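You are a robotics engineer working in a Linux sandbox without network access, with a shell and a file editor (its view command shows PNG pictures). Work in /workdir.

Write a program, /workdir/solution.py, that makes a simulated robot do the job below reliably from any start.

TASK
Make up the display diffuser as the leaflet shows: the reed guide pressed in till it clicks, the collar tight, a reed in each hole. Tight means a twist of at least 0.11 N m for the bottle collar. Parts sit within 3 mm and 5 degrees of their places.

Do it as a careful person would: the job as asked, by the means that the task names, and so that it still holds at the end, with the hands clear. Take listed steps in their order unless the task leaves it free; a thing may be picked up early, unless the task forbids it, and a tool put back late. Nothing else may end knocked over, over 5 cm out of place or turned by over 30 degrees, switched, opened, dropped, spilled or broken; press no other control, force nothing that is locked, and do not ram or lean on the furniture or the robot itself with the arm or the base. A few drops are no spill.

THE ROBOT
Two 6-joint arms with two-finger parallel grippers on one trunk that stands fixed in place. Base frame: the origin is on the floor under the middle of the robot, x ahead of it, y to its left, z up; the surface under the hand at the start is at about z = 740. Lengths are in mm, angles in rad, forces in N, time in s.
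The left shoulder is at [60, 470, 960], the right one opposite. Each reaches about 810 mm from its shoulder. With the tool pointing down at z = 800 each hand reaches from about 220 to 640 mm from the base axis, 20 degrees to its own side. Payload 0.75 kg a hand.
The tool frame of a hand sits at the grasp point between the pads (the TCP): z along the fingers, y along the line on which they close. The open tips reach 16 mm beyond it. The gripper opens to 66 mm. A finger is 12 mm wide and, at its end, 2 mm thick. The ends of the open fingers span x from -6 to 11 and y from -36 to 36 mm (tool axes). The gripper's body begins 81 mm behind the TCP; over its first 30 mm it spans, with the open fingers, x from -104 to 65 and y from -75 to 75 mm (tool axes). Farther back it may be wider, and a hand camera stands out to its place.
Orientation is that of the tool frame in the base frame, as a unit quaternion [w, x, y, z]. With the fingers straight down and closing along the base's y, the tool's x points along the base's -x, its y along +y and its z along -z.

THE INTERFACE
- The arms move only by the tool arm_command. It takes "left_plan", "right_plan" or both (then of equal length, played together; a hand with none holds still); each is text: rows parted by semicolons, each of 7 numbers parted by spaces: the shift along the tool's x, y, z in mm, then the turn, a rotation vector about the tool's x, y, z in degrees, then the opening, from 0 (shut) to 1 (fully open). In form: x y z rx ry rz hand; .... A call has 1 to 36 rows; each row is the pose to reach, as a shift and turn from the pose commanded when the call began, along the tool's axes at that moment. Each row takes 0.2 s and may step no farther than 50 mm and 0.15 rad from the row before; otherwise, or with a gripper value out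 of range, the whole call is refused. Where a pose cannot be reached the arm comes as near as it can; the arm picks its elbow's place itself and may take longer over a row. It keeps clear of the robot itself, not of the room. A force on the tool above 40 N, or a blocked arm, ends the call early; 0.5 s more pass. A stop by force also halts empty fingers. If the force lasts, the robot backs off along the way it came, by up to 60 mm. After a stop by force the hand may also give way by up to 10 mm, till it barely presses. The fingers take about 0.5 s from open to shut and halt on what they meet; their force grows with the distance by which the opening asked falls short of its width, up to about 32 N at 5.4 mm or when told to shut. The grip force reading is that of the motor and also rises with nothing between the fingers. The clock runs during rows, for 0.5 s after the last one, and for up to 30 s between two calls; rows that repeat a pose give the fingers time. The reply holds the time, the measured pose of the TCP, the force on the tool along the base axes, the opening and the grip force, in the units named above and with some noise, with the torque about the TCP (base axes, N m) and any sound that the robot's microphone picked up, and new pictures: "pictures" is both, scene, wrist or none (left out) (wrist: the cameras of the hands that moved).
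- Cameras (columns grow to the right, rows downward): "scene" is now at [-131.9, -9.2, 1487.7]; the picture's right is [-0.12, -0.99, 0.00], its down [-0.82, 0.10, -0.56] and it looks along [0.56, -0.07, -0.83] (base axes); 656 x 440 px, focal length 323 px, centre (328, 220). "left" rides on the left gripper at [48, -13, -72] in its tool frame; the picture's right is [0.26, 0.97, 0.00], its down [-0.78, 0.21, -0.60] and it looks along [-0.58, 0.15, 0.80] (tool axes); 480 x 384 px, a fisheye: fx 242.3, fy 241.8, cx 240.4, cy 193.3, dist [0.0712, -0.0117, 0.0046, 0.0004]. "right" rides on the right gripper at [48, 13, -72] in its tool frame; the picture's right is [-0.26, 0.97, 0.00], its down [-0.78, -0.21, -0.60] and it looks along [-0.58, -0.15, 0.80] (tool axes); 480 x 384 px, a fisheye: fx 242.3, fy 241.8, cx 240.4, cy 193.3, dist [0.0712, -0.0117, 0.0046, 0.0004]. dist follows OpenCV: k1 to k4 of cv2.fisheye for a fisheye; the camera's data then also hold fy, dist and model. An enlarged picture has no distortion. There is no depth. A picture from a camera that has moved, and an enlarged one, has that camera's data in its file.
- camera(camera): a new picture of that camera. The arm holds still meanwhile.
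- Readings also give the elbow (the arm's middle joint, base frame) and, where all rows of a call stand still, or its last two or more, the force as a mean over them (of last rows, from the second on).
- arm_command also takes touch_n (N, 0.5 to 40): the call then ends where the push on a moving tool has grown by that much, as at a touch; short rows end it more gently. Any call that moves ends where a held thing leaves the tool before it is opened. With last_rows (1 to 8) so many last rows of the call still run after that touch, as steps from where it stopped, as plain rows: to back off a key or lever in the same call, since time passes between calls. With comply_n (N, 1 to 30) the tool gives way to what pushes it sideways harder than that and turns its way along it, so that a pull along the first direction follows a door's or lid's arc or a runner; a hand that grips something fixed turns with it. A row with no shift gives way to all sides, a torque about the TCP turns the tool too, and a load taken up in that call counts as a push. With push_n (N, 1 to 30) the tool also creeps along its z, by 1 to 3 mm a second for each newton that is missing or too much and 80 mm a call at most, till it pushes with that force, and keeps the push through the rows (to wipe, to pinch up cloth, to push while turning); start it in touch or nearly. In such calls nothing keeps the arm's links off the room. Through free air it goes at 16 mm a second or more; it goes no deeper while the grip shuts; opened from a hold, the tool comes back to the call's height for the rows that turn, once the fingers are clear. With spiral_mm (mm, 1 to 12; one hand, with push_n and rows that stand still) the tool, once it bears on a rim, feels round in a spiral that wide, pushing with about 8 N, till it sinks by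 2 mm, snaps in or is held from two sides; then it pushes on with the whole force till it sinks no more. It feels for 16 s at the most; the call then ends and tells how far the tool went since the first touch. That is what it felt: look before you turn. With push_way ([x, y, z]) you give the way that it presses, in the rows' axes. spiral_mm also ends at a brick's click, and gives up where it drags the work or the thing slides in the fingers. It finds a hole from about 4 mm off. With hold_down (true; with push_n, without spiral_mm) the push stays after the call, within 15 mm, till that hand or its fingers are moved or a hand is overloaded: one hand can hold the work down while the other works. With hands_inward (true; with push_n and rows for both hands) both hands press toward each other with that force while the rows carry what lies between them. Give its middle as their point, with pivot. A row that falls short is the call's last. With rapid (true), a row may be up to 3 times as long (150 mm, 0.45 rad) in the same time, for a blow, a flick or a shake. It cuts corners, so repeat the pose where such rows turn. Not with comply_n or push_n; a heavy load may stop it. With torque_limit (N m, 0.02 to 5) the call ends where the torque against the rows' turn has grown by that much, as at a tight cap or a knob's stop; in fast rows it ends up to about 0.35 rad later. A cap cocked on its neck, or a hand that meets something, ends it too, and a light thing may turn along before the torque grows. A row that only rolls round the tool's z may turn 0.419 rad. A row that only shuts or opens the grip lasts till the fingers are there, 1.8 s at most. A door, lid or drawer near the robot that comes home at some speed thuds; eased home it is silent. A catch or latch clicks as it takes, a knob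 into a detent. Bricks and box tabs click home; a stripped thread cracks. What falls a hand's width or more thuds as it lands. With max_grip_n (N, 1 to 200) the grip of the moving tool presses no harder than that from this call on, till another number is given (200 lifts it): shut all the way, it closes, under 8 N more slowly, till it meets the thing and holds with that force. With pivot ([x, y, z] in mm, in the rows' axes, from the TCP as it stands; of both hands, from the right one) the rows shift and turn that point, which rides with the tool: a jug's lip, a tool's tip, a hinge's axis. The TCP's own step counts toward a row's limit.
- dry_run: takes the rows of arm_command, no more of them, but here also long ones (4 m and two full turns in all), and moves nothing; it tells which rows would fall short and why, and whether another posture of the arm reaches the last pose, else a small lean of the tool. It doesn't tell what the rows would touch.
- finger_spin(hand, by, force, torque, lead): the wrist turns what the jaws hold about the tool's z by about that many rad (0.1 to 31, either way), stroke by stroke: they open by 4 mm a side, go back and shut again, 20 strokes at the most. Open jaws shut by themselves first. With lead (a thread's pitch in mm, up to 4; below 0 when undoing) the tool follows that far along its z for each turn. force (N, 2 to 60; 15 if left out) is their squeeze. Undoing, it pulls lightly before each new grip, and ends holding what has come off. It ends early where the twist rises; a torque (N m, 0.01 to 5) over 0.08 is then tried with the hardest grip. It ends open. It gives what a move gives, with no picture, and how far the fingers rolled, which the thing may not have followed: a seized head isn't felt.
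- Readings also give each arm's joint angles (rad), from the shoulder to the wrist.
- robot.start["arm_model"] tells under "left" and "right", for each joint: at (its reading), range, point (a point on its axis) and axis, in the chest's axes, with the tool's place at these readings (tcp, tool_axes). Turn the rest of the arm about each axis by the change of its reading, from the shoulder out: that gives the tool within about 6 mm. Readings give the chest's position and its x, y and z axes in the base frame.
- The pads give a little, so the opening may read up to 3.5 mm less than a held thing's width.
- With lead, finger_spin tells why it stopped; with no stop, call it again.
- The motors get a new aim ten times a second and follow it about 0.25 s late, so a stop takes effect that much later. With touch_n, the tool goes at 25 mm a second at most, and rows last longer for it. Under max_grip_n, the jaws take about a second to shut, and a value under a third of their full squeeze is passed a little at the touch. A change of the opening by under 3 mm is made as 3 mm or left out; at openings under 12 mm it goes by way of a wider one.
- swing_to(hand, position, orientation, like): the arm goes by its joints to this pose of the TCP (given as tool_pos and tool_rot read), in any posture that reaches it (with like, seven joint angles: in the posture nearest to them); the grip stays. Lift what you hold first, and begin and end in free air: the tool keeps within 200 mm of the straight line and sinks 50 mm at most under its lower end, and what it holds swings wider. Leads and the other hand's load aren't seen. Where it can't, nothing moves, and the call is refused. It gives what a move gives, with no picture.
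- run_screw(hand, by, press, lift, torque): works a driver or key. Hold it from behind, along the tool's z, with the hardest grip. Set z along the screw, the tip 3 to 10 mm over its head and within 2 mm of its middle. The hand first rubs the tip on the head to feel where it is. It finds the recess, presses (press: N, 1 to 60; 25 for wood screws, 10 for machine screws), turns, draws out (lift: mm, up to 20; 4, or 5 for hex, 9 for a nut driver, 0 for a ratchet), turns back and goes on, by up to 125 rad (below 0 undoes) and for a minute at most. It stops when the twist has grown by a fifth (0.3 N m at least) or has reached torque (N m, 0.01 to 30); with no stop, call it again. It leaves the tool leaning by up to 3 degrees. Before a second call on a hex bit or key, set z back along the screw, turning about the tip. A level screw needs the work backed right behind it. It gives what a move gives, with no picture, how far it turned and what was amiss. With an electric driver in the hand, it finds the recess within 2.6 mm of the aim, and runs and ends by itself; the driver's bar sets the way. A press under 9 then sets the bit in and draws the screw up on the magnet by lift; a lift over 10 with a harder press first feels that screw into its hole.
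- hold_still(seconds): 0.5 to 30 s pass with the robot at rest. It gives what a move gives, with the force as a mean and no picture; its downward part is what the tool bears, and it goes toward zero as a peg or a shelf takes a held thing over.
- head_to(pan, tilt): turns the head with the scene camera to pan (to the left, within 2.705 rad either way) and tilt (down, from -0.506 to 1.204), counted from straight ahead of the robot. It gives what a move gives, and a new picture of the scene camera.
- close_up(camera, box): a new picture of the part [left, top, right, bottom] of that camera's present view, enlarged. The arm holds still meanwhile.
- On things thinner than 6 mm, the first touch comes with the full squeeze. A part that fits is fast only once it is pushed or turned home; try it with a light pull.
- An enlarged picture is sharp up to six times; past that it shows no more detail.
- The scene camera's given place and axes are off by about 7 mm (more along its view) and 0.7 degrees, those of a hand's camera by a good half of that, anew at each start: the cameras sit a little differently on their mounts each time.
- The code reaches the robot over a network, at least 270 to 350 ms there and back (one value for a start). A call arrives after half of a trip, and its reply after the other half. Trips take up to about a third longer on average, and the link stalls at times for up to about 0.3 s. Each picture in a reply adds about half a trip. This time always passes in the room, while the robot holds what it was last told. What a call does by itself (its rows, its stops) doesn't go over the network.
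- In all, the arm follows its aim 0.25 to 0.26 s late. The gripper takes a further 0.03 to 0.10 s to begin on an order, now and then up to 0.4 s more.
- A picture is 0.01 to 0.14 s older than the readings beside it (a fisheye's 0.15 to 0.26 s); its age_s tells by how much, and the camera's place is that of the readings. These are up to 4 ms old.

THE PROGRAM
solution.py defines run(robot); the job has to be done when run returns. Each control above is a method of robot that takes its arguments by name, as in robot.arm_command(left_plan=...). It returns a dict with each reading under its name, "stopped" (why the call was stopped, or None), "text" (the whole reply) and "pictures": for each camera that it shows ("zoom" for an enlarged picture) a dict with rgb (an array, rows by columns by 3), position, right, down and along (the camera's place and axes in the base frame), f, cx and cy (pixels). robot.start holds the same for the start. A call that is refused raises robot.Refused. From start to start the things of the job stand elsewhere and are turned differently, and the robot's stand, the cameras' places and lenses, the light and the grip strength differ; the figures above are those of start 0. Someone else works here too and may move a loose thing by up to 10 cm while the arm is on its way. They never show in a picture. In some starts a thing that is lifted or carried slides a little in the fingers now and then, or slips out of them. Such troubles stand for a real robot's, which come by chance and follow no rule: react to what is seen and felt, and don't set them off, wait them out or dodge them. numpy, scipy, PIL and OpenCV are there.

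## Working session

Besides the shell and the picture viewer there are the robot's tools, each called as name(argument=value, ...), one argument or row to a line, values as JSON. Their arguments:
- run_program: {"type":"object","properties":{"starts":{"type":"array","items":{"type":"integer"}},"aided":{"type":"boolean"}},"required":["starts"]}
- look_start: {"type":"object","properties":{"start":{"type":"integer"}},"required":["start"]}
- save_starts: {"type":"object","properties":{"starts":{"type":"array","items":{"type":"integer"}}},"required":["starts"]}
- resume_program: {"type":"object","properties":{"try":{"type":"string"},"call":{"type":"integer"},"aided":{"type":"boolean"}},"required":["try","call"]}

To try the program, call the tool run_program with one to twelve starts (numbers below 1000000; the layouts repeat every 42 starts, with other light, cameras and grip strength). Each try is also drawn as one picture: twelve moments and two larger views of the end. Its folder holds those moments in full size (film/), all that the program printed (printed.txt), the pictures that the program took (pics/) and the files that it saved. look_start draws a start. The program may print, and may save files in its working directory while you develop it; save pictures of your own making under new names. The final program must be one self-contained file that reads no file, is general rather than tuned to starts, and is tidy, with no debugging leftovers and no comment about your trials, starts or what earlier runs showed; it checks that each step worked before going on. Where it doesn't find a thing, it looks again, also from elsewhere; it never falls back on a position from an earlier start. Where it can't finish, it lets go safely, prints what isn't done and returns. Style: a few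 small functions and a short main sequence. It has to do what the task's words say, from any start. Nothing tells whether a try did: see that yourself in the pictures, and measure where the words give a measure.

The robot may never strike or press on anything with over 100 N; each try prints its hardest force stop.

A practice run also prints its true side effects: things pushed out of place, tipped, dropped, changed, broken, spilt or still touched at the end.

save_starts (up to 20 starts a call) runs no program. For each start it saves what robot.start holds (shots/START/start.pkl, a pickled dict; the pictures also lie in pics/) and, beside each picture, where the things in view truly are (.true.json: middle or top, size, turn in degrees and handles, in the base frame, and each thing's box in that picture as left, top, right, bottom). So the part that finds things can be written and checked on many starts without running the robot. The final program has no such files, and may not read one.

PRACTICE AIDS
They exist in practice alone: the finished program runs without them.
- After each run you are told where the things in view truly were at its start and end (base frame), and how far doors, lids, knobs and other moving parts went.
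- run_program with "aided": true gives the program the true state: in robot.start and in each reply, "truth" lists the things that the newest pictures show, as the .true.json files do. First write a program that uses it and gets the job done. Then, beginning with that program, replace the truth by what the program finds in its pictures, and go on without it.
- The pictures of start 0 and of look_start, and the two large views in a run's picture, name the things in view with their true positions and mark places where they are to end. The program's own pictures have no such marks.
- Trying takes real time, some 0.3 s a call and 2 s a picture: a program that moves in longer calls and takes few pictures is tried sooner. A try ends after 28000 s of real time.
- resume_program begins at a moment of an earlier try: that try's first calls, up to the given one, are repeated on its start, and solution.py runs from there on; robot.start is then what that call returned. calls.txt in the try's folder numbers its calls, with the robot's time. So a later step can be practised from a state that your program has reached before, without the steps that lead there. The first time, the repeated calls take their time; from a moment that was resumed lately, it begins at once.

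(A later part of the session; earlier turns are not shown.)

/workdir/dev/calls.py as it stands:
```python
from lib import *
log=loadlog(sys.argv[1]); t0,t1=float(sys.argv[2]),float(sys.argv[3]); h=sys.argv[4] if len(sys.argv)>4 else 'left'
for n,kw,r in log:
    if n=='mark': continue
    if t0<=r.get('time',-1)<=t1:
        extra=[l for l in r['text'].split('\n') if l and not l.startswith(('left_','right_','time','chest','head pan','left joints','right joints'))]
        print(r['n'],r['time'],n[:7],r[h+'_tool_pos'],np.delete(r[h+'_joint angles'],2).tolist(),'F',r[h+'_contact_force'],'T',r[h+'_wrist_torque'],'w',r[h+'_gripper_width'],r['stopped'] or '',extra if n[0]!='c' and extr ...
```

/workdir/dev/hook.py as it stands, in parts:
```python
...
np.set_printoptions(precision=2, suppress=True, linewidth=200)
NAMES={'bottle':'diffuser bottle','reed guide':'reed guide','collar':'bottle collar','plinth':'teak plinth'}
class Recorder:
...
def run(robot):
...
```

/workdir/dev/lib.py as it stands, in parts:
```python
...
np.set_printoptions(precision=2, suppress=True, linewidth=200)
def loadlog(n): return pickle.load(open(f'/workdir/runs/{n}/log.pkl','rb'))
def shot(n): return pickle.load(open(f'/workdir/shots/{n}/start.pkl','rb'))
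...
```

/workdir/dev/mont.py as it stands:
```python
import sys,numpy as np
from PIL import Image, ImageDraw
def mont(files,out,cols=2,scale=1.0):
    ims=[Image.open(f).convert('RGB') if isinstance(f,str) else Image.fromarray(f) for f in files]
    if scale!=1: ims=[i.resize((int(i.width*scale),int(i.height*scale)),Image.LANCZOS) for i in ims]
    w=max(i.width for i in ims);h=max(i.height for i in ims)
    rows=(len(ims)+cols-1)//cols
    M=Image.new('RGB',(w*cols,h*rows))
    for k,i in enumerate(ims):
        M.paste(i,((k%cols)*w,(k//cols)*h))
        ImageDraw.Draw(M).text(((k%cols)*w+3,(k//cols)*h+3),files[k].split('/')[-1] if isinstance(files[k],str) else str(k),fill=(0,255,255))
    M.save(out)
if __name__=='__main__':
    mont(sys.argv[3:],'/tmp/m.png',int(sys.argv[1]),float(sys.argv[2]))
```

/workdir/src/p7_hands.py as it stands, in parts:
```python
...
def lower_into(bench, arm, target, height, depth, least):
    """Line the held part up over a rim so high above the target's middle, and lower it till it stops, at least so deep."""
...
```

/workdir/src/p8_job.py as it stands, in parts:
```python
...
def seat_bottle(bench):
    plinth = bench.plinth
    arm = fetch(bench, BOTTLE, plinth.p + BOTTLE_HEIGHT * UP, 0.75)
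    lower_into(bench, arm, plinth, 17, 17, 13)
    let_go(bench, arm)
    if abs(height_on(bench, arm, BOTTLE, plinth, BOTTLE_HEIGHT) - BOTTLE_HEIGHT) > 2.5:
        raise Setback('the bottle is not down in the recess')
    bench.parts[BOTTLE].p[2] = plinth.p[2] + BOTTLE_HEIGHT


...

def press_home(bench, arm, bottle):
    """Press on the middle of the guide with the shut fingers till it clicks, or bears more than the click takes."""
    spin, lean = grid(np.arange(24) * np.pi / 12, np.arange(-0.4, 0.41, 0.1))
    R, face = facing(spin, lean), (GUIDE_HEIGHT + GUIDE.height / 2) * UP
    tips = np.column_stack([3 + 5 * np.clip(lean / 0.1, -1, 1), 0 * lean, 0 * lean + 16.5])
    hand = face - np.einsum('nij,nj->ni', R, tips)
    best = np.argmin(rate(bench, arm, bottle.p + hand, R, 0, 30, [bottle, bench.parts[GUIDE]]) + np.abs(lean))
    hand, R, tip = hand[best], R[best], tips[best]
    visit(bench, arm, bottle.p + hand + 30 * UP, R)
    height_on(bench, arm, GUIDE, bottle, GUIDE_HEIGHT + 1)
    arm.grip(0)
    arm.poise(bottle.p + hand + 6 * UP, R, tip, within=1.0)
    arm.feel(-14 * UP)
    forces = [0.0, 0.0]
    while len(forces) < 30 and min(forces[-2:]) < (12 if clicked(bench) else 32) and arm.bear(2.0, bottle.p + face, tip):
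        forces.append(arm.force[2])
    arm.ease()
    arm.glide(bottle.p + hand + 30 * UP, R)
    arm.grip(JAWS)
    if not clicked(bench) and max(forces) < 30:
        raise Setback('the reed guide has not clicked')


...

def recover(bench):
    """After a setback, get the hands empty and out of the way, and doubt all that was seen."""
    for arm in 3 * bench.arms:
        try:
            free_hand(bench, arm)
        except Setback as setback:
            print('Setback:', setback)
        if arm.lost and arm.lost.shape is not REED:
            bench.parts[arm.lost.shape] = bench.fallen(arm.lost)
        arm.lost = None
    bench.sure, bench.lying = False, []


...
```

```bash
cd /workdir/dev; python3 calls.py 033_start44 465 560 left | cut -c1-210
```

```text
219 465.7 hold_st [484.8, 11.3, 881.7] [0.866, 0.812, 0.949, -0.154, 1.018, 0.382] F [-0.1, 0.2, 0.0] T [0.03, 0.07, 0.06] w 28.3  
221 470.1 arm_com [482.8, 13.2, 865.6] [0.862, 0.805, 1.019, -0.15, 0.941, 0.394] F [0.4, -0.7, 0.2] T [0.02, -0.02, 0.01] w 28.3  
222 472.4 arm_com [484.4, 15.3, 869.4] [0.857, 0.803, 1.011, -0.145, 0.958, 0.386] F [-0.6, 0.9, 1.3] T [-0.02, 0.0, 0.02] w 28.3  
223 474.4 arm_com [486.8, 13.3, 873.3] [0.859, 0.805, 0.997, -0.148, 0.956, 0.389] F [-0.6, 0.9, 0.8] T [0.03, -0.05, 0.01] w 28.3  
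224 476.6 arm_com [483.3, 12.7, 869.7] [0.864, 0.805, 1.007, -0.152, 0.956, 0.393] F [-1.1, 2.4, 0.1] T [-0.04, -0.05, 0.01] w 28.3  
225 478.6 arm_com [484.5, 11.5, 873.1] [0.864, 0.801, 1.005, -0.152, 0.949, 0.391] F [0.3, -0.6, 1.8] T [0.02, 0.03, 0.0] w 28.3  
226 480.7 arm_com [482.5, 14.1, 868.1] [0.862, 0.805, 1.012, -0.148, 0.955, 0.391] F [-2.0, 3.1, 0.4] T [-0.07, 0.0, -0.02] w 28.3  
227 482.8 arm_com [484.4, 15.0, 866.4] [0.859, 0.805, 1.019, -0.15, 0.942, 0.391] F [-1.3, 2.2, 0.3] T [-0.04, -0.01, -0.04] w 28.3  
228 485.0 arm_com [485.7, 13.1, 873.2] [0.859, 0.803, 0.998, -0.148, 0.958, 0.391] F [-0.2, 0.3, 1.9] T [0.1, -0.01, 0.0] w 28.3  
229 487.2 arm_com [483.9, 14.4, 869.1] [0.859, 0.801, 1.014, -0.147, 0.949, 0.386] F [0.7, -2.1, 1.0] T [0.06, 0.03, -0.05] w 28.3  
231 489.1 hold_st [483.7, 14.5, 868.7] [0.86, 0.801, 1.016, -0.147, 0.949, 0.386] F [1.5, -0.7, 1.2] T [0.06, -0.03, 0.02] w 28.3  
233 493.4 arm_com [484.6, 13.1, 869.4] [0.855, 0.812, 0.991, -0.126, 0.969, 0.374] F [1.3, -1.1, 2.6] T [0.05, 0.05, -0.01] w 28.3  
235 495.3 hold_st [484.4, 13.3, 868.9] [0.855, 0.812, 0.991, -0.126, 0.969, 0.382] F [-0.8, 0.4, 0.8] T [0.01, 0.02, -0.04] w 28.3  
237 499.4 arm_com [485.1, 15.6, 866.7] [0.859, 0.813, 0.997, -0.154, 0.969, 0.393] F [-2.8, 3.0, 0.2] T [-0.02, 0.01, -0.04] w 28.3  
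238 501.6 arm_com [486.6, 12.6, 871.6] [0.86, 0.817, 0.977, -0.15, 0.976, 0.386] F [1.6, -1.3, 1.0] T [0.11, 0.04, -0.04] w 28.3  
239 503.7 arm_com [482.8, 13.4, 865.8] [0.864, 0.817, 0.993, -0.15, 0.972, 0.391] F [3.0, -2.9, 1.0] T [0.02, 0.02, 0.03] w 28.3  
240 506.0 arm_com [484.1, 12.5, 871.4] [0.864, 0.813, 0.983, -0.154, 0.979, 0.384] F [0.1, -0.1, 0.8] T [0.08, 0.01, -0.05] w 28.3  
241 508.1 arm_com [484.7, 11.8, 872.7] [0.864, 0.815, 0.976, -0.155, 0.983, 0.391] F [-0.4, -0.6, 1.6] T [0.05, 0.07, -0.01] w 28.3  
242 510.2 arm_com [482.8, 13.4, 866.6] [0.864, 0.813, 0.997, -0.152, 0.969, 0.393] F [0.9, -1.6, 1.2] T [0.04, 0.01, 0.03] w 28.3  
243 512.5 arm_com [483.5, 12.4, 869.8] [0.864, 0.813, 0.986, -0.15, 0.976, 0.389] F [0.4, 0.2, -0.1] T [0.03, -0.02, -0.02] w 28.3  
244 514.8 arm_com [482.7, 13.7, 868.5] [0.864, 0.812, 0.993, -0.152, 0.974, 0.393] F [-2.3, 3.0, 0.3] T [-0.03, 0.01, -0.05] w 28.3  
245 516.8 arm_com [485.4, 13.8, 871.4] [0.862, 0.806, 0.997, -0.157, 0.965, 0.393] F [-1.6, 1.3, 1.1] T [0.05, -0.07, -0.01] w 28.3  
246 518.9 arm_com [484.8, 13.5, 868.8] [0.862, 0.815, 0.988, -0.152, 0.976, 0.389] F [-3.4, 4.2, 0.4] T [-0.05, -0.01, 0.0] w 28.3  
247 520.0 arm_com [484.7, 13.5, 868.3] [0.862, 0.815, 0.986, -0.152, 0.976, 0.389] F [-1.7, 2.9, 1.1] T [0.06, 0.03, -0.06] w 28.3  
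248 521.0 arm_com [485.1, 12.8, 868.1] [0.862, 0.817, 0.988, -0.152, 0.969, 0.389] F [1.0, -0.4, 1.2] T [0.06, 0.09, 0.01] w 28.3  
249 522.2 arm_com [485.1, 13.0, 866.8] [0.862, 0.819, 0.988, -0.152, 0.969, 0.389] F [-1.5, 1.0, 1.1] T [0.09, 0.06, -0.01] w 28.3  
250 523.3 arm_com [485.5, 12.5, 866.4] [0.862, 0.819, 0.988, -0.154, 0.963, 0.391] F [0.0, 0.6, 0.7] T [0.04, 0.05, -0.02] w 28.3  
251 524.4 arm_com [485.1, 12.8, 863.8] [0.862, 0.822, 0.995, -0.154, 0.958, 0.391] F [1.8, -1.4, 0.9] T [0.04, 0.01, -0.03] w 28.3  
252 525.5 arm_com [485.2, 12.7, 863.6] [0.862, 0.822, 0.995, -0.154, 0.956, 0.393] F [0.1, 0.2, 5.0] T [0.04, 0.13, -0.05] w 28.3  
253 526.7 arm_com [485.4, 12.3, 863.7] [0.862, 0.822, 0.995, -0.155, 0.953, 0.394] F [-0.2, 1.4, 5.3] T [0.12, 0.11, 0.02] w 28.3  
254 527.9 arm_com [485.6, 12.1, 863.7] [0.862, 0.822, 0.995, -0.155, 0.951, 0.394] F [-0.7, -0.3, 7.4] T [0.1, 0.15, 0.0] w 28.3  
255 530.1 arm_com [482.9, 14.3, 868.7] [0.862, 0.806, 1.005, -0.152, 0.963, 0.389] F [0.1, 1.0, 1.4] T [0.02, 0.02, -0.03] w 28.3  
256 532.5 arm_com [484.2, 14.6, 869.2] [0.86, 0.81, 0.997, -0.152, 0.97, 0.387] F [-1.0, 1.2, 1.8] T [0.02, -0.02, -0.03] w 28.3  
257 534.6 arm_com [485.1, 13.8, 870.7] [0.862, 0.813, 0.986, -0.155, 0.977, 0.396] F [1.0, -1.5, 0.9] T [0.07, 0.0, 0.0] w 28.3  
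258 536.7 arm_com [482.8, 14.6, 866.1] [0.864, 0.813, 1.0, -0.155, 0.969, 0.396] F [2.5, -2.9, 0.9] T [0.0, 0.05, -0.01] w 28.3  
259 538.9 arm_com [482.5, 13.7, 869.4] [0.864, 0.806, 1.002, -0.15, 0.969, 0.394] F [-0.1, -1.1, 0.3] T [0.01, -0.03, 0.0] w 28.3  
260 541.0 arm_com [483.7, 13.4, 870.8] [0.864, 0.806, 0.998, -0.155, 0.967, 0.389] F [1.8, -0.7, 1.3] T [0.05, 0.06, -0.02] w 28.3  
262 542.9 hold_st [483.6, 13.7, 870.0] [0.864, 0.806, 0.998, -0.155, 0.967, 0.389] F [-0.3, -1.0, 2.2] T [0.05, 0.05, 0.0] w 28.3  
264 546.9 arm_com [484.9, 14.7, 868.6] [0.859, 0.81, 1.0, -0.148, 0.965, 0.389] F [-1.4, 2.4, 0.8] T [-0.1, 0.0, -0.06] w 28.3  
265 549.0 arm_com [484.3, 14.0, 868.5] [0.859, 0.805, 1.009, -0.145, 0.953, 0.389] F [1.7, -0.8, 1.6] T [0.04, 0.07, 0.0] w 28.3  
266 550.1 arm_com [484.5, 13.9, 868.2] [0.859, 0.806, 1.009, -0.145, 0.949, 0.391] F [0.4, 0.1, 1.9] T [0.02, 0.07, -0.01] w 28.3  
267 551.2 arm_com [484.4, 13.9, 867.1] [0.859, 0.806, 1.012, -0.147, 0.946, 0.393] F [0.7, -1.3, 1.8] T [0.02, 0.05, -0.01] w 28.3  
268 552.4 arm_com [484.2, 14.1, 865.9] [0.859, 0.806, 1.016, -0.147, 0.942, 0.394] F [1.4, -0.4, 2.1] T [0.05, 0.09, -0.03] w 28.3  
269 553.5 arm_com [484.0, 14.1, 863.7] [0.86, 0.81, 1.018, -0.147, 0.941, 0.394] F [-1.6, 1.4, 2.2] T [0.01, 0.03, -0.02] w 28.3  
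270 554.5 arm_com [484.1, 13.9, 863.6] [0.86, 0.81, 1.016, -0.148, 0.939, 0.394] F [-3.9, 5.3, 3.2] T [0.01, 0.07, 0.0] w 28.3  
271 555.6 arm_com [484.2, 13.8, 863.5] [0.86, 0.81, 1.016, -0.148, 0.939, 0.394] F [-3.3, 4.6, 4.1] T [-0.06, 0.05, -0.06] w 28.3  
272 556.7 arm_com [484.4, 13.6, 863.5] [0.86, 0.812, 1.016, -0.148, 0.937, 0.394] F [-3.3, 3.7, 5.2] T [0.03, 0.12, -0.05] w 28.3  
273 559.0 arm_com [485.6, 12.9, 867.6] [0.86, 0.817, 0.99, -0.148, 0.963, 0.393] F [-0.3, 0.8, 1.2] T [0.03, 0.05, -0.02] w 28.3  
```

```bash
cd /workdir/dev; cat > t71.py <<'E'
from lib import *
import re
def ends(run):
    log=loadlog(run); calls={r['n']:r for k,kw,r in log if k!='mark'}; inside=False; last=None
    for l in open(f'/workdir/runs/{run}/trace.txt'):
        if 'lower_into(' in l and ' xx ' not in l: inside='43.00' in l
        if 'press_home(' in l or 'recover(' in l: inside=False
        if inside and ' poise ' in l: last=(int(l.split()[0]),int(l.split('tries ')[1].split()[0]),l.split('miss')[1].split('F')[0])
        if inside and 'fit search_again' in l: last_fit=l
        if inside and ' went ' in l:
            n=int(l.split()[0]); seq=[]
            for m in range(last[0] if last else n-8,n+1):
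                t={o['name']:np.array(o['centre']) for o in calls[m].get('truth') or []}
                if 'reed guide' in t and 'diffuser bottle' in t: seq.append(tuple(int(x) for x in t['reed guide']-t['diffuser bottle']))
            print(run[-11:],n,'tries',last[1],l.split('went')[1].split('F')[0],str(seq[:1]+seq[-3:]).replace(' ',''))
for pat in sys.argv[1:]:
    for d in sorted(glob.glob('/workdir/runs/'+pat)): ends(d.split('/')[-1])
E
python3 t71.py '033_start4[46]' | cut -c1-150 | awk 'NR<=16 || /start46/' | head -48
```

```text
033_start44 254 tries 10  [ 0.92 -1.38 -5.19]  [(0,1,55),(1,0,50),(1,0,50),(1,-1,50)]
033_start44 272 tries 2  [ 0.15 -0.37 -5.05]  [(0,1,55),(0,1,50),(0,1,50),(0,1,50)]
033_start44 297 tries 5  [-0.02 -0.86 -5.59]  [(2,-1,56),(2,-2,50),(2,-2,50),(1,-2,50)]
033_start44 319 tries 8  [ 0.64 -1.52 -6.66]  [(1,1,56),(2,0,50),(1,0,50),(1,0,50)]
033_start44 330 tries 2  [ 0.86 -0.91 -4.64]  [(0,0,54),(-1,0,51),(-1,-1,50),(-1,-1,50)]
033_start44 351 tries 5  [-0.27 -0.76 -6.73]  [(1,-1,57),(0,-2,52),(1,-2,51),(1,-2,50)]
033_start44 376 tries 9  [ 0.94 -1.59 -5.87]  [(-1,0,56),(-1,0,51),(-1,-1,50),(0,-1,50)]
033_start44 393 tries 6  [ 1.57 -2.   -5.98]  [(0,-1,57),(0,-2,50),(1,-2,50),(2,-2,50)]
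033_start44 470 tries 6  [ 0.69 -0.95 -5.28]  [(0,-1,54),(0,-1,49),(1,0,49),(1,-1,49)]
033_start44 489 tries 4  [ 0.98 -1.66 -6.93]  [(0,1,56),(1,0,49),(1,0,49),(1,0,49)]
033_start44 502 tries 3  [ 0.83 -1.02 -7.27]  [(0,-1,57),(0,-1,50),(1,-2,49),(1,-2,49)]
033_start44 516 tries 4  [ 0.72 -0.18 -4.04]  [(1,0,55),(2,1,50),(2,0,50),(2,0,50)]
033_start44 531 tries 2  [ 0.47 -0.23 -5.92]  [(0,0,55),(0,0,49),(0,0,49),(-1,0,49)]
033_start44 542 tries 2  [ 0.97 -0.75 -4.94]  [(1,-2,56),(2,-2,51),(2,-2,50),(2,-2,50)]
033_start44 560 tries 7  [ 0.78 -1.24 -6.03]  [(1,0,55),(1,0,50),(1,-1,49),(0,0,49)]
033_start44 579 tries 6  [ 1.15 -1.34 -5.66]  [(0,-2,56),(1,-2,51),(1,-2,50),(0,-2,51)]
033_start46 231 tries 3  [ 0.31 -0.6  -6.12]  [(2,0,57),(1,0,50),(1,-1,51),(1,-1,51)]
033_start46 243 tries 1  [-0.09  0.09 -4.71]  [(0,0,55),(-1,1,50),(-1,0,50),(0,0,50)]
033_start46 258 tries 4  [ 0.1  -0.7  -6.12]  [(2,-2,57),(1,-2,52),(1,-2,50),(2,-3,51)]
033_start46 268 tries 2  [ 0.44 -0.55 -4.63]  [(2,0,56),(1,0,51),(2,0,50),(2,-1,51)]
033_start46 285 tries 2  [ 0.19 -0.94 -6.04]  [(1,-2,56),(1,-2,50),(1,-2,50),(1,-2,50)]
033_start46 300 tries 3  [ 0.89 -1.26 -4.96]  [(2,-2,55),(2,-2,51),(3,-2,50),(3,-3,50)]
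033_start46 312 tries 3  [-0.19 -0.41 -4.53]  [(1,0,55),(0,0,50),(0,1,50),(1,1,50)]
033_start46 324 tries 3  [ 0.03 -0.75 -5.13]  [(1,-2,55),(1,-2,50),(1,-2,50),(1,-2,50)]
033_start46 337 tries 3  [ 2.04 -1.66 -4.73]  [(2,-1,56),(3,-2,51),(2,-1,51),(3,-1,51)]
033_start46 408 tries 4  [ 1.27 -1.54 -5.46]  [(1,0,56),(1,-1,50),(1,-1,50),(2,-1,50)]
033_start46 424 tries 4  [ 0.31 -1.27 -6.58]  [(1,2,55),(1,0,50),(1,0,49),(0,0,49)]
033_start46 447 tries 4  [ 1.2  -0.78 -6.81]  [(1,-2,57),(1,-1,50),(1,-1,50),(1,-2,50)]
033_start46 467 tries 4  [ 0.87 -1.46 -5.35]  [(2,1,56),(2,0,50),(2,0,50),(3,0,50)]
033_start46 488 tries 4  [ 1.86 -2.4  -4.57]  [(0,1,55),(1,-1,50),(1,-1,50),(2,-2,50)]
033_start46 506 tries 8  [ 1.66 -0.9  -5.21]  [(1,-1,56),(3,-1,51),(3,-2,50),(3,-2,50)]
033_start46 531 tries 9  [ 1.58 -2.58 -2.79]  [(2,1,53),(3,-1,50),(3,-1,50),(3,-2,50)]
033_start46 545 tries 4  [ 1.62 -2.42 -2.75]  [(0,-1,54),(1,-2,51),(1,-3,51),(2,-2,51)]
033_start46 563 tries 3  [ 1.3  -0.78 -4.21]  [(2,0,54),(3,-1,50),(3,-1,50),(4,-1,50)]
033_start46 641 tries 1  [ 0.66 -0.99 -4.57]  [(1,-1,55),(1,-1,51),(2,-1,50),(2,-1,50)]
033_start46 655 tries 5  [ 1.54 -0.95 -3.9 ]  [(1,0,55),(2,0,51),(2,0,51),(2,-1,50)]
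033_start46 671 tries 2  [ 0.97 -1.88 -3.37]  [(0,-2,54),(1,-3,50),(1,-3,50),(2,-4,50)]
033_start46 697 tries 9  [ 0.64 -1.2  -5.07]  [(3,0,56),(3,-1,51),(3,-1,50),(3,-1,51)]
033_start46 710 tries 2  [ 0.55 -0.97 -4.45]  [(1,0,54),(1,-1,50),(1,0,50),(0,0,50)]
033_start46 726 tries 5  [ 1.55 -2.32 -5.96]  [(2,-2,57),(3,-3,51),(3,-3,51),(3,-3,51)]
033_start46 740 tries 5  [ 1.81 -0.45 -3.69]  [(1,1,55),(2,1,51),(2,1,51),(2,1,51)]
033_start46 760 tries 5  [ 0.17 -0.63 -5.43]  [(0,-1,55),(0,-1,50),(0,-1,50),(0,-1,50)]
033_start46 840 tries 2  [ 0.63 -1.03 -5.64]  [(1,1,56),(1,0,51),(2,0,51),(2,0,51)]
033_start46 858 tries 6  [ 1.09 -1.81 -6.97]  [(0,0,58),(1,-1,50),(1,-1,50),(1,-1,51)]
033_start46 875 tries 5  [ 0.71 -0.47 -6.31]  [(0,-1,53),(1,-1,48),(1,-1,47),(1,0,47)]
033_start46 895 tries 4  [ 1.28 -0.49 -5.6 ]  [(1,2,56),(2,3,51),(2,2,51),(3,2,51)]
033_start46 916 tries 4  [ 0.97 -0.93 -8.15]  [(0,-1,55),(0,0,48),(1,0,47),(1,0,47)]
```

```bash
cd /workdir/dev; python3 t71.py '033_start[56]*' '033_start4[37]' '030*' | cut -c1-150
```

```text
033_start51 315 tries 10  [ 1.55  1.6  -5.56]  [(3,1,56),(2,1,50),(3,2,50),(3,1,50)]
033_start51 333 tries 6  [ 0.18 -0.8  -3.48]  [(1,-1,54),(0,-2,51),(0,-2,50),(1,-2,51)]
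033_start51 369 tries 7  [ 1.32  0.44 -4.88]  [(3,1,55),(3,1,51),(3,2,50),(4,1,51)]
033_start51 382 tries 2  [ 0.42 -0.68 -9.16]  [(1,0,56),(0,0,46),(0,0,46),(1,0,46)]
033_start52 376 tries 4  [ 0.88  0.24 -8.81]  [(0,-1,54),(0,-1,45),(0,-1,45),(0,-1,45)]
033_start53 246 tries 2  [  1.01   0.86 -10.72]  [(0,-1,56),(0,0,46),(1,0,46),(1,0,46)]
033_start54 325 tries 10  [ 0.13 -0.08 -4.17]  [(1,0,55),(2,0,53),(2,0,51),(1,0,50)]
033_start54 346 tries 6  [-0.08  0.45 -4.85]  [(-2,0,55),(-3,0,51),(-2,0,51),(-2,1,51)]
033_start54 365 tries 5  [ 0.13 -0.23 -9.47]  [(0,0,55),(0,-1,46),(0,-1,46),(0,0,46)]
033_start57 241 tries 2  [ 0.68 -1.27 -8.73]  [(0,0,55),(0,-1,46),(0,-1,46),(0,0,46)]
033_start58 230 tries 3  [  1.08  -1.02 -10.1 ]  [(0,-1,55),(1,-1,45),(0,0,45),(0,0,45)]
033_start60 275 tries 2  [  0.73   0.66 -11.52]  [(0,0,56),(0,1,45),(0,1,45),(0,1,44)]
033_start61 246 tries 6  [ 0.38  0.5  -8.82]  [(0,0,57),(0,0,48),(0,0,48),(0,0,48)]
033_start43 233 tries 1  [  0.34  -0.11 -11.2 ]  [(0,-1,56),(0,-1,45),(0,-1,45),(0,-1,45)]
033_start47 273 tries 8  [ 0.48 -0.1  -8.13]  [(0,0,57),(0,0,49),(0,0,49),(0,0,49)]
033_start47 290 tries 1  [ 0.77 -0.01 -7.09]  [(-1,0,56),(-1,0,50),(-1,0,49),(-1,0,49)]
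030_start0 225 tries 2  [-0.29  0.03 -9.78]  [(0,0,57),(0,0,47),(0,0,47),(0,0,47)]
030_start1 231 tries 7  [  1.11  -1.81 -11.81]  [(0,1,57),(0,0,45),(1,-1,45),(0,-1,45)]
030_start11 246 tries 8  [ 0.5   0.46 -9.36]  [(-1,0,55),(0,1,46),(0,0,46),(0,0,46)]
030_start13 297 tries 5  [ 1.88  1.5  -6.73]  [(0,-1,56),(2,0,50),(1,0,50),(1,1,49)]
030_start13 315 tries 3  [  0.82   0.62 -11.21]  [(0,0,55),(1,0,45),(0,0,45),(0,0,45)]
030_start14 343 tries 4  [ 1.43 -1.32 -5.72]  [(1,0,56),(2,-1,50),(1,-1,50),(2,-1,50)]
030_start14 365 tries 7  [ 0.61 -0.92 -8.48]  [(0,1,56),(-1,0,47),(0,0,47),(0,0,47)]
030_start16 286 tries 5  [ 0.81 -0.5  -9.85]  [(0,-1,55),(0,-1,45),(0,-1,45),(0,0,45)]
030_start17 247 tries 1  [ 0.22 -0.4  -9.93]  [(0,1,54),(0,0,45),(0,0,45),(0,0,45)]
030_start2 254 tries 3  [ 0.48 -0.46 -8.92]  [(0,0,56),(0,-1,47),(1,0,47),(0,-1,47)]
030_start3 256 tries 2  [  0.35   0.19 -10.81]  [(0,0,56),(0,0,45),(0,0,45),(0,0,45)]
030_start6 249 tries 7  [ 0.37 -1.25 -9.82]  [(1,0,55),(0,-1,45),(0,-1,45),(0,-1,45)]
030_start7 234 tries 3  [ 1.03  1.18 -4.12]  [(1,1,54),(1,1,50),(2,1,50),(1,1,50)]
030_start7 253 tries 4  [ 0.48  0.84 -8.68]  [(1,-1,54),(0,0,45),(0,0,45),(0,0,45)]
030_start8 359 tries 1  [ 1.19  1.45 -9.53]  [(-1,0,55),(0,1,45),(0,1,45),(0,1,45)]
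```

```bash
cd /workdir; ls; ls src dev | head -120; wc -l src/*; cat src/p2_arm.py
```

```text
__pycache__
dev
pics
runs
shots
solution.py
src
src_028
src_029
src_old
start0
dev:
a1.py
a2.py
a3.py
a4.py
base.py
calls.py
e1.py
e10.py
e11.py
e12.py
e13.py
e14.py
e2.py
e3.py
e4.py
e5.py
e6.py
e7.py
e8.py
e9.py
ed.py
hook.py
kin.py
lib.py
mk.sh
mont.py
seen.py
t1.py
t10.py
t11.py
t12.py
t13.py
t2.py
t20.py
t21.py
t22.py
t3.py
t30.py
t31.py
t32.py
t33.py
t34.py
t35.py
t36.py
t4.py
t40.py
t41.py
t5.py
t50.py
t51.py
t52.py
t53.py
t54.py
t55.py
t56.py
t57.py
t58.py
t59.py
t6.py
t60.py
t61.py
t62.py
t63.py
t64.py
t65.py
t66.py
t67.py
t68.py
t69.py
t7.py
t70.py
t71.py
t8.py
t9.py
tr.sh
util.py
vis.py
x1.py
x2.py

src:
p0_head.py
p1_view.py
p2_arm.py
p3_board.py
p4_parts.py
p5_bench.py
p6_plan.py
p7_hands.py
p8_job.py
  129 src/p0_head.py
  210 src/p1_view.py
  297 src/p2_arm.py
   90 src/p3_board.py
  114 src/p4_parts.py
  160 src/p5_bench.py
  191 src/p6_plan.py
  299 src/p7_hands.py
  340 src/p8_job.py
 1830 total

# ---------------------------------------------------------------- arms

UPPER_ARM, FOREARM, HAND = np.array([59.5, 0, 300]), 300.0, 199.75
LOWEST = np.array([-3.05, -1.81, 0.45, -3.05, -1.83, -3.05])
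HIGHEST = np.array([3.05, 1.22, 3.10, 3.05, 2.19, 3.05])
JAWS, LIGHT_GRIP, FULL_GRIP = 66.0, 2, 200


def forward(q):
    """The TCP from the shoulder, and the tool's axes, for one or many sets of joint angles."""
    upper = Rotation.from_euler('ZY', q[..., :2])
    fore = Rotation.from_euler('ZY', np.stack([q[..., 0], q[..., 1] + q[..., 2]], -1))
    R = (fore * Rotation.from_euler('ZYZ', q[..., 3:])).as_matrix()
    return upper.apply(UPPER_ARM) + fore.apply(FOREARM * UP) + HAND * R[..., 2], R


def inverse(p, R, near):
    """Joint angles for one or many tool poses, with the wrist posture nearest to near."""
    wrist = p - HAND * R[..., 2]
    a, b, crook = length(UPPER_ARM), FOREARM, angle(UPPER_ARM, UP)
    bend = np.arccos(np.clip((length(wrist) ** 2 - a * a - b * b) / (2 * a * b), -1, 1))
    waist = np.arctan2(wrist[..., 1], wrist[..., 0])
    shoulder = angle(wrist, UP) - crook - np.arctan2(b * np.sin(bend), a + b * np.cos(bend))
    fore = Rotation.from_euler('ZY', np.stack([waist, shoulder + bend + crook], -1)).as_matrix()
    M = np.swapaxes(fore, -1, -2) @ R
    one, other = (np.stack([waist, shoulder, bend + crook, np.arctan2(s * M[..., 1, 2], s * M[..., 0, 2]),
                            s * np.arccos(np.clip(M[..., 2, 2], -1, 1)),
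                            np.arctan2(s * M[..., 2, 1], -s * M[..., 2, 0])], -1) for s in (1, -1))
    return np.where(np.abs(one - near)[..., 3:4] <= np.abs(other - near)[..., 3:4], one, other)


def gravity_levers(q):
    """How hard gravity bears on each joint, from -1 to 1."""
    fore = q[..., 1] + q[..., 2]
    roll, pitch = q[..., 3], q[..., 4]
    return np.stack([0 * fore, (np.sin(q[..., 1] + 0.2) + np.sin(fore)) / 2, np.sin(fore),
                     -np.sin(fore) * np.sin(roll) * np.sin(pitch),
                     np.sin(fore) * np.cos(pitch) + np.cos(fore) * np.cos(roll) * np.sin(pitch), 0 * fore], -1)


def hand_solids(opening):
    """The hand as convex solids in the tool's frame, the two fingers first."""
    slices = [(16.5, -2, 8, 0, 2), (-30, -19, 22, 4, 22), (-50, -27, 28, 6, 27), (-72, -21, 21, 6, 27)]
    finger = np.vstack([box((back, front), (inner, outer), z) for z, back, front, inner, outer in slices])
    finger[:, 1] += opening / 2
    bracket = np.vstack([box(x, (-27, 27), z) for x, z in ((-40, -135), (-40, -110), (-104, -90), (-117, -113), (-70, -139))])
    return [finger, finger * [1, -1, 1], bracket, box((-21, 28), (-77, 77), (-101, -71)),
            box((20, 64), (-25, 25), (-97, -72)), box((-40, 37), (-37, 37), (-235, -100))]


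@lru_cache
def hand_points(opening):
    """Points along all edges of the hand."""
    points = [np.linspace(solid[a], solid[b], int(length(solid[a] - solid[b]) / 16) + 2) for solid in hand_solids(opening)
              for corners in ConvexHull(solid).simplices for a, b in zip(corners, np.roll(corners, 1))]
    return np.unique(np.vstack(points).round(2), axis=0)


class Arm:
    """One arm. Its joints stick, and read a little wrong; both are made up for here."""

    SPREAD = np.r_[[0.04] * 6, [0.01] * 6, [15.0, 15.0, 3.0], [5.0] * 3, [0.008] * 3]
    PLAY = np.array([3.8, 9.5, 7.0, 1.5, 1.5, 5.0]) * 1e-3
    SAG = np.array([0, -23.0, -9.7, -12.0, -7.0, 0]) * 1e-3
    STIFFNESS = np.array([43, 265, 227, 78, 37, 10.4])

    def __init__(self, robot, name):
        self.robot, self.name = robot, name
        self.side = 1 if name == 'left' else -1
        self.signs = np.array([-self.side, 1, 1, -self.side, 1, -self.side])
        model = robot.start['arm_model'][name]
        self.shoulder = np.add(model['point'][1], np.round(robot.start['chest position']))
        self.errors = np.zeros(len(self.SPREAD))
        self.sightings, self.heard, self.lost, self.drag = [], '', None, np.inf
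        self.opening, self.held, self.span, self.load, self.parked = JAWS, None, 0.0, 0.0, False
        self.read(robot.start)
        self.aim = self.q.copy()
        p, R = forward(self.q)
        view = View(robot.start['pictures'][name])
        self.mount, self.lens = (R.T @ (view.p - self.shoulder - p), R.T @ view.R), view

    @property
    def base(self):
        return self.shoulder + self.errors[12:15]

    def read(self, reply):
        self.reply = reply
        w, x, y, z = reply[self.name + '_tool_rot']
        self.q = np.delete(reply[self.name + '_joint angles'], 2) * self.signs
        self.refine(np.array(reply[self.name + '_tool_pos']), Rotation.from_quat([x, y, z, w]).as_matrix())
        self.width = reply[self.name + '_gripper_width']
        self.force, self.torque = np.array(reply[self.name + '_contact_force']), np.array(reply[self.name + '_wrist_torque'])
        self.heard += reply['text'].partition('heard:')[2].partition('\n')[0]
        return reply

    def check_hold(self, slipped=False):
        if self.held and self.width < 0.7 * self.held.shape.radius:
            self.lost, self.held, self.load = self.carried(), None, 0.0
            raise Setback('the %s has slipped out of the fingers' % self.lost.shape.name)
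        if self.held and (slipped or abs(self.width - self.span) > 3):
            self.span = self.width
            raise Setback('the %s has slid in the fingers' % self.held.shape.name)

    def carried(self):
        p, R = self.pose()
        return Body(self.held.shape, p + R @ self.held.p, R @ self.held.R)

    def carry(self, part):
        p, R = self.pose()
        self.held, self.load, self.span = Body(part.shape, (part.p - p) @ R, R.T @ part.R), part.shape.weight, self.width

    def refine(self, p, R):
        """Sharpen the rounded joint readings with the tool's read pose."""
        places, axes = forward(self.q + np.vstack([np.zeros(6), 1e-4 * np.eye(6)]))
        gaps = np.hstack([(places + self.shoulder - p) / 0.1, turn_of(axes @ R.T) / 2e-3])
        slopes = (gaps[1:] - gaps[0]).T / 1e-4
        self.q = self.q - np.linalg.solve(slopes.T @ slopes + np.eye(6) / 1e-6, slopes.T @ gaps[0])

    def pose(self, q=None, errors=None):
        """The true pose of the tool."""
        q, e = self.q if q is None else q, self.errors if errors is None else errors
        p, R = forward(q + e[:6] + e[6:12] * gravity_levers(q))
        return p + self.shoulder + e[12:15], R

    def joints(self, p, R, near=np.zeros(6)):
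        """The joint readings at which the tool truly has this pose."""
        e = self.errors
        q = inverse(p - self.base, R, near) - e[:6]
        return q - e[6:12] * gravity_levers(q)

    def camera_pose(self, q=None, errors=None):
        e = self.errors if errors is None else errors
        p, R = self.pose(q, e)
        return p + R @ (self.mount[0] + e[15:18]), R @ turn(e[18:21]) @ self.mount[1]

    def solids(self):
        p, R = self.pose()
        elbow, wrist = np.array(self.reply[self.name + '_elbow']), p - HAND * R[:, 2]
        joint = box((-40, 40), (-40, 40), (-40, 40))
        return [p + solid @ R.T for solid in hand_solids(self.width)] + [np.vstack([elbow + joint, wrist + joint])]

    def command(self, path, **options):
        """Aim the motors at these joint angles, one after the other; true if nothing stopped the arm."""
        if min(aim[2] for aim in path) < LOWEST[2] - 0.15:
            raise Setback('the %s arm cannot reach so far' % self.name)
        p, R = forward(self.aim)
        places, axes = forward(np.array(path))
        rows = np.hstack([(places - p) @ R, np.degrees(turn_of(R.T @ axes))])
        plan = ';'.join(' '.join('%.3f' % v for v in [*row, self.opening / JAWS]) for row in rows)
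        reply = self.read(self.robot.arm_command(**{self.name + '_plan': plan}, **options))
        free = not reply['stopped'] and 'out of reach' not in reply['text']
        self.aim, self.parked = np.array(path[-1]) if free else self.q + self.sag(self.q), False
        if self.held and not free:
            self.read(self.robot.hold_still(seconds=1.0))
        self.check_hold('left the tool' in reply['text'])
        return free

    def follow(self, path, step=40.0, **options):
        """Like command, with as many rows put in between as the robot needs."""
        rows = [self.aim]
        for aim in path:
            gap = aim - rows[-1]
            count = int(max(np.abs(gap) @ [650, 650, 450, 200, 200, 0] / step, np.abs(gap).sum() / 0.14)) + 1
            rows += list(rows[-1] + gap * np.arange(1, count + 1)[:, None] / count)
        return all(self.command(rows[i:i + 20], **options) for i in range(1, len(rows), 20))

    def levers(self, q, tip=np.zeros(3)):
        """How far, in metres, a point that rides with the tool rises for each joint's turn."""
        places, axes = forward(q + np.vstack([np.zeros(6), 1e-4 * np.eye(6)]))
        heights = (places + axes @ tip)[:, 2]
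        return (heights[1:] - heights[0]) / 0.1

    def sag(self, q):
        """What the aim has to be ahead of the joints to bear the arm and its load."""
        return self.SAG * gravity_levers(q) + self.load * self.levers(q) / self.STIFFNESS

    def aims(self, path):
        """The aims that take the sagging, sticking joints along a path."""
        return [goal + self.sag(goal) + self.PLAY * np.clip((goal - since) / 0.002, -1, 1)
                for since, goal in zip([self.q, *path], path)]

    def swing(self, goal):
        """Go through free air, joint by joint."""
        aim = np.clip(self.aims([goal])[0], LOWEST - [0, 0, 0.1, 0, 0, 0], HIGHEST)
        p, R = forward(aim)
        x, y, z, w = Rotation.from_matrix(R).as_quat().tolist()
        try:
            self.read(self.robot.swing_to(hand=self.name, position=(p + self.shoulder).tolist(), orientation=[w, x, y, z],
                                          like=np.insert(aim * self.signs, 2, 0).tolist()))
            self.aim = aim
        except self.robot.Refused:
            self.follow([aim])

    def straight(self, p, R, step=15.0):
        """The joint angles along a straight way to a pose."""
        start, axes = self.pose()
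        swivel = turn_of(R @ axes.T)
        count = int(max(length(p - start) / step, length(swivel) / 0.08)) + 1
        path = [self.q]
        for share in np.arange(1, count + 1) / count:
            path.append(self.joints(start + share * (p - start), turn(share * swivel) @ axes, path[-1]))
        return path[1:]

    def glide(self, p, R, step=15.0, **options):
        return self.follow(self.aims(self.straight(p, R, step)), **options)

    def off(self, p, R, tip=np.zeros(3)):
        """How far a point that rides with the tool is from where this pose has it."""
        here, axes = self.pose()
        return here - p + (axes - R) @ tip

    def poise(self, p, R, tip=np.zeros(3), way=-UP, within=0.5):
        """Come to a pose along the given way, again and again till it is met, with every joint ready to go on."""
        self.goal = goal = self.joints(p, R, self.q)
        run_up = goal - self.joints(p - 5 * way, R, goal)
        play = self.PLAY * np.where(run_up > 0, 1, -1)
        aim = goal + self.sag(goal) + play
        for attempt in range(10):
            back = aim - run_up - 2.5 * play
            if not self.follow([back, back, (back + aim) / 2, aim, aim, aim - 0.8 * play * (np.abs(run_up) < 1e-3)]):
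                raise Setback('the %s hand was stopped' % self.name)
            miss = self.off(p, R, tip)
            if max(length(np.cross(miss, way)), abs(miss @ way) / 3) < within * (1 + attempt / 8):
                return
            aim = aim + (goal - self.q) * max(0.9 - 0.2 * attempt, 0.4)

    def advance(self, shift, step=3.0):
        """Move on in a straight line from the pose last come to."""
        p, R = self.pose(self.goal)
        count = int(length(shift) / step - 0.01) + 1
        path = [self.joints(p + shift * k / count, R, self.goal) for k in range(count + 1)]
        self.goal = path[-1]
        return self.follow([self.aim + q - path[0] for q in path[1:]])

    def feel(self, shift, lag=3.0, step=1.5):
        """Move on in short steps, till the tool falls behind by more than its joints stick; true if it went all the way."""
        start, way, behind = self.pose()[0], unit(shift), [0.0]
        for k in range(1, int(length(shift) / step) + 12):
            if not self.advance(step * way):
                return False
            gone = (self.pose()[0] - start) @ way
            behind.append(k * step - gone)
            if gone > length(shift) - step / 2 or behind[-1] > min(behind[-5:]) + lag * (1 if gone > 3 else 1.8):
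                break
        return gone > length(shift) - step / 2

    def bear(self, newtons, over, tip=np.zeros(3)):
        """Press down harder by so much, and keep the tip over its place."""
        aim = self.aim - newtons * self.levers(self.q, tip) / self.STIFFNESS
        p, R = forward(aim)
        here, axes = self.pose()
        return self.follow([inverse(p + 0.6 * (over - here - axes @ tip) * [1, 1, 0], R, aim)])

    def ease(self):
        """Stop pressing."""
        self.follow([(self.aim + self.q + self.sag(self.q)) / 2, self.q + self.sag(self.q)])

    def rest(self, seconds=0.5):
        self.read(self.robot.hold_still(seconds=seconds))
        self.check_hold()

    def grip(self, opening):
        if opening != self.opening:
            self.opening, self.held, self.load = opening, None, 0.0
            self.command([self.aim] * 2, **({} if opening else {'max_grip_n': FULL_GRIP}))

    def picture(self, around=None, radius=None):
        """A picture from the hand's camera: the whole, or a close-up of a ball round a point."""
        self.rest()
        if around is None:
            view = View(self.robot.camera(camera=self.name)['pictures'][self.name])
        else:
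            view = close_up(self.robot, self.name, self.lens.placed(*self.camera_pose()), around, radius)
        return view.placed(*self.camera_pose())

    def look(self, board):
        """Take a picture, and learn from the board in it where the hand truly is."""
        view = self.picture().without_robot()
        view.R = board.rough_axes(view, 0.11)
        fit = board.place_camera([view], (5, 4, 3))
        if fit.support > 0.6 and fit.count > 110:
            self.sightings.append((self.q, fit.p, fit.R, np.linalg.inv(fit.weight)))
            self.learn()

    def learn(self):
        """Fit the arm's errors to all sightings of the board; one that disagrees with the rest counts for little."""
        q, p, R, scatter = map(np.array, zip(*self.sightings))
        whiten = np.linalg.inv(np.linalg.cholesky(scatter + np.diag([0.4] * 3 + [0.0018] * 3) ** 2))

        def gaps(x):
            places, axes = self.camera_pose(q, x * self.SPREAD)
            gap = np.hstack([places - p, turn_of(axes @ np.swapaxes(R, 1, 2))])
            return np.r_[np.einsum('nij,nj->ni', whiten, gap).ravel(), x]

        for loss in ('soft_l1', 'cauchy'):
            self.errors = least_squares(gaps, self.errors / self.SPREAD, loss=loss, f_scale=2).x * self.SPREAD
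```

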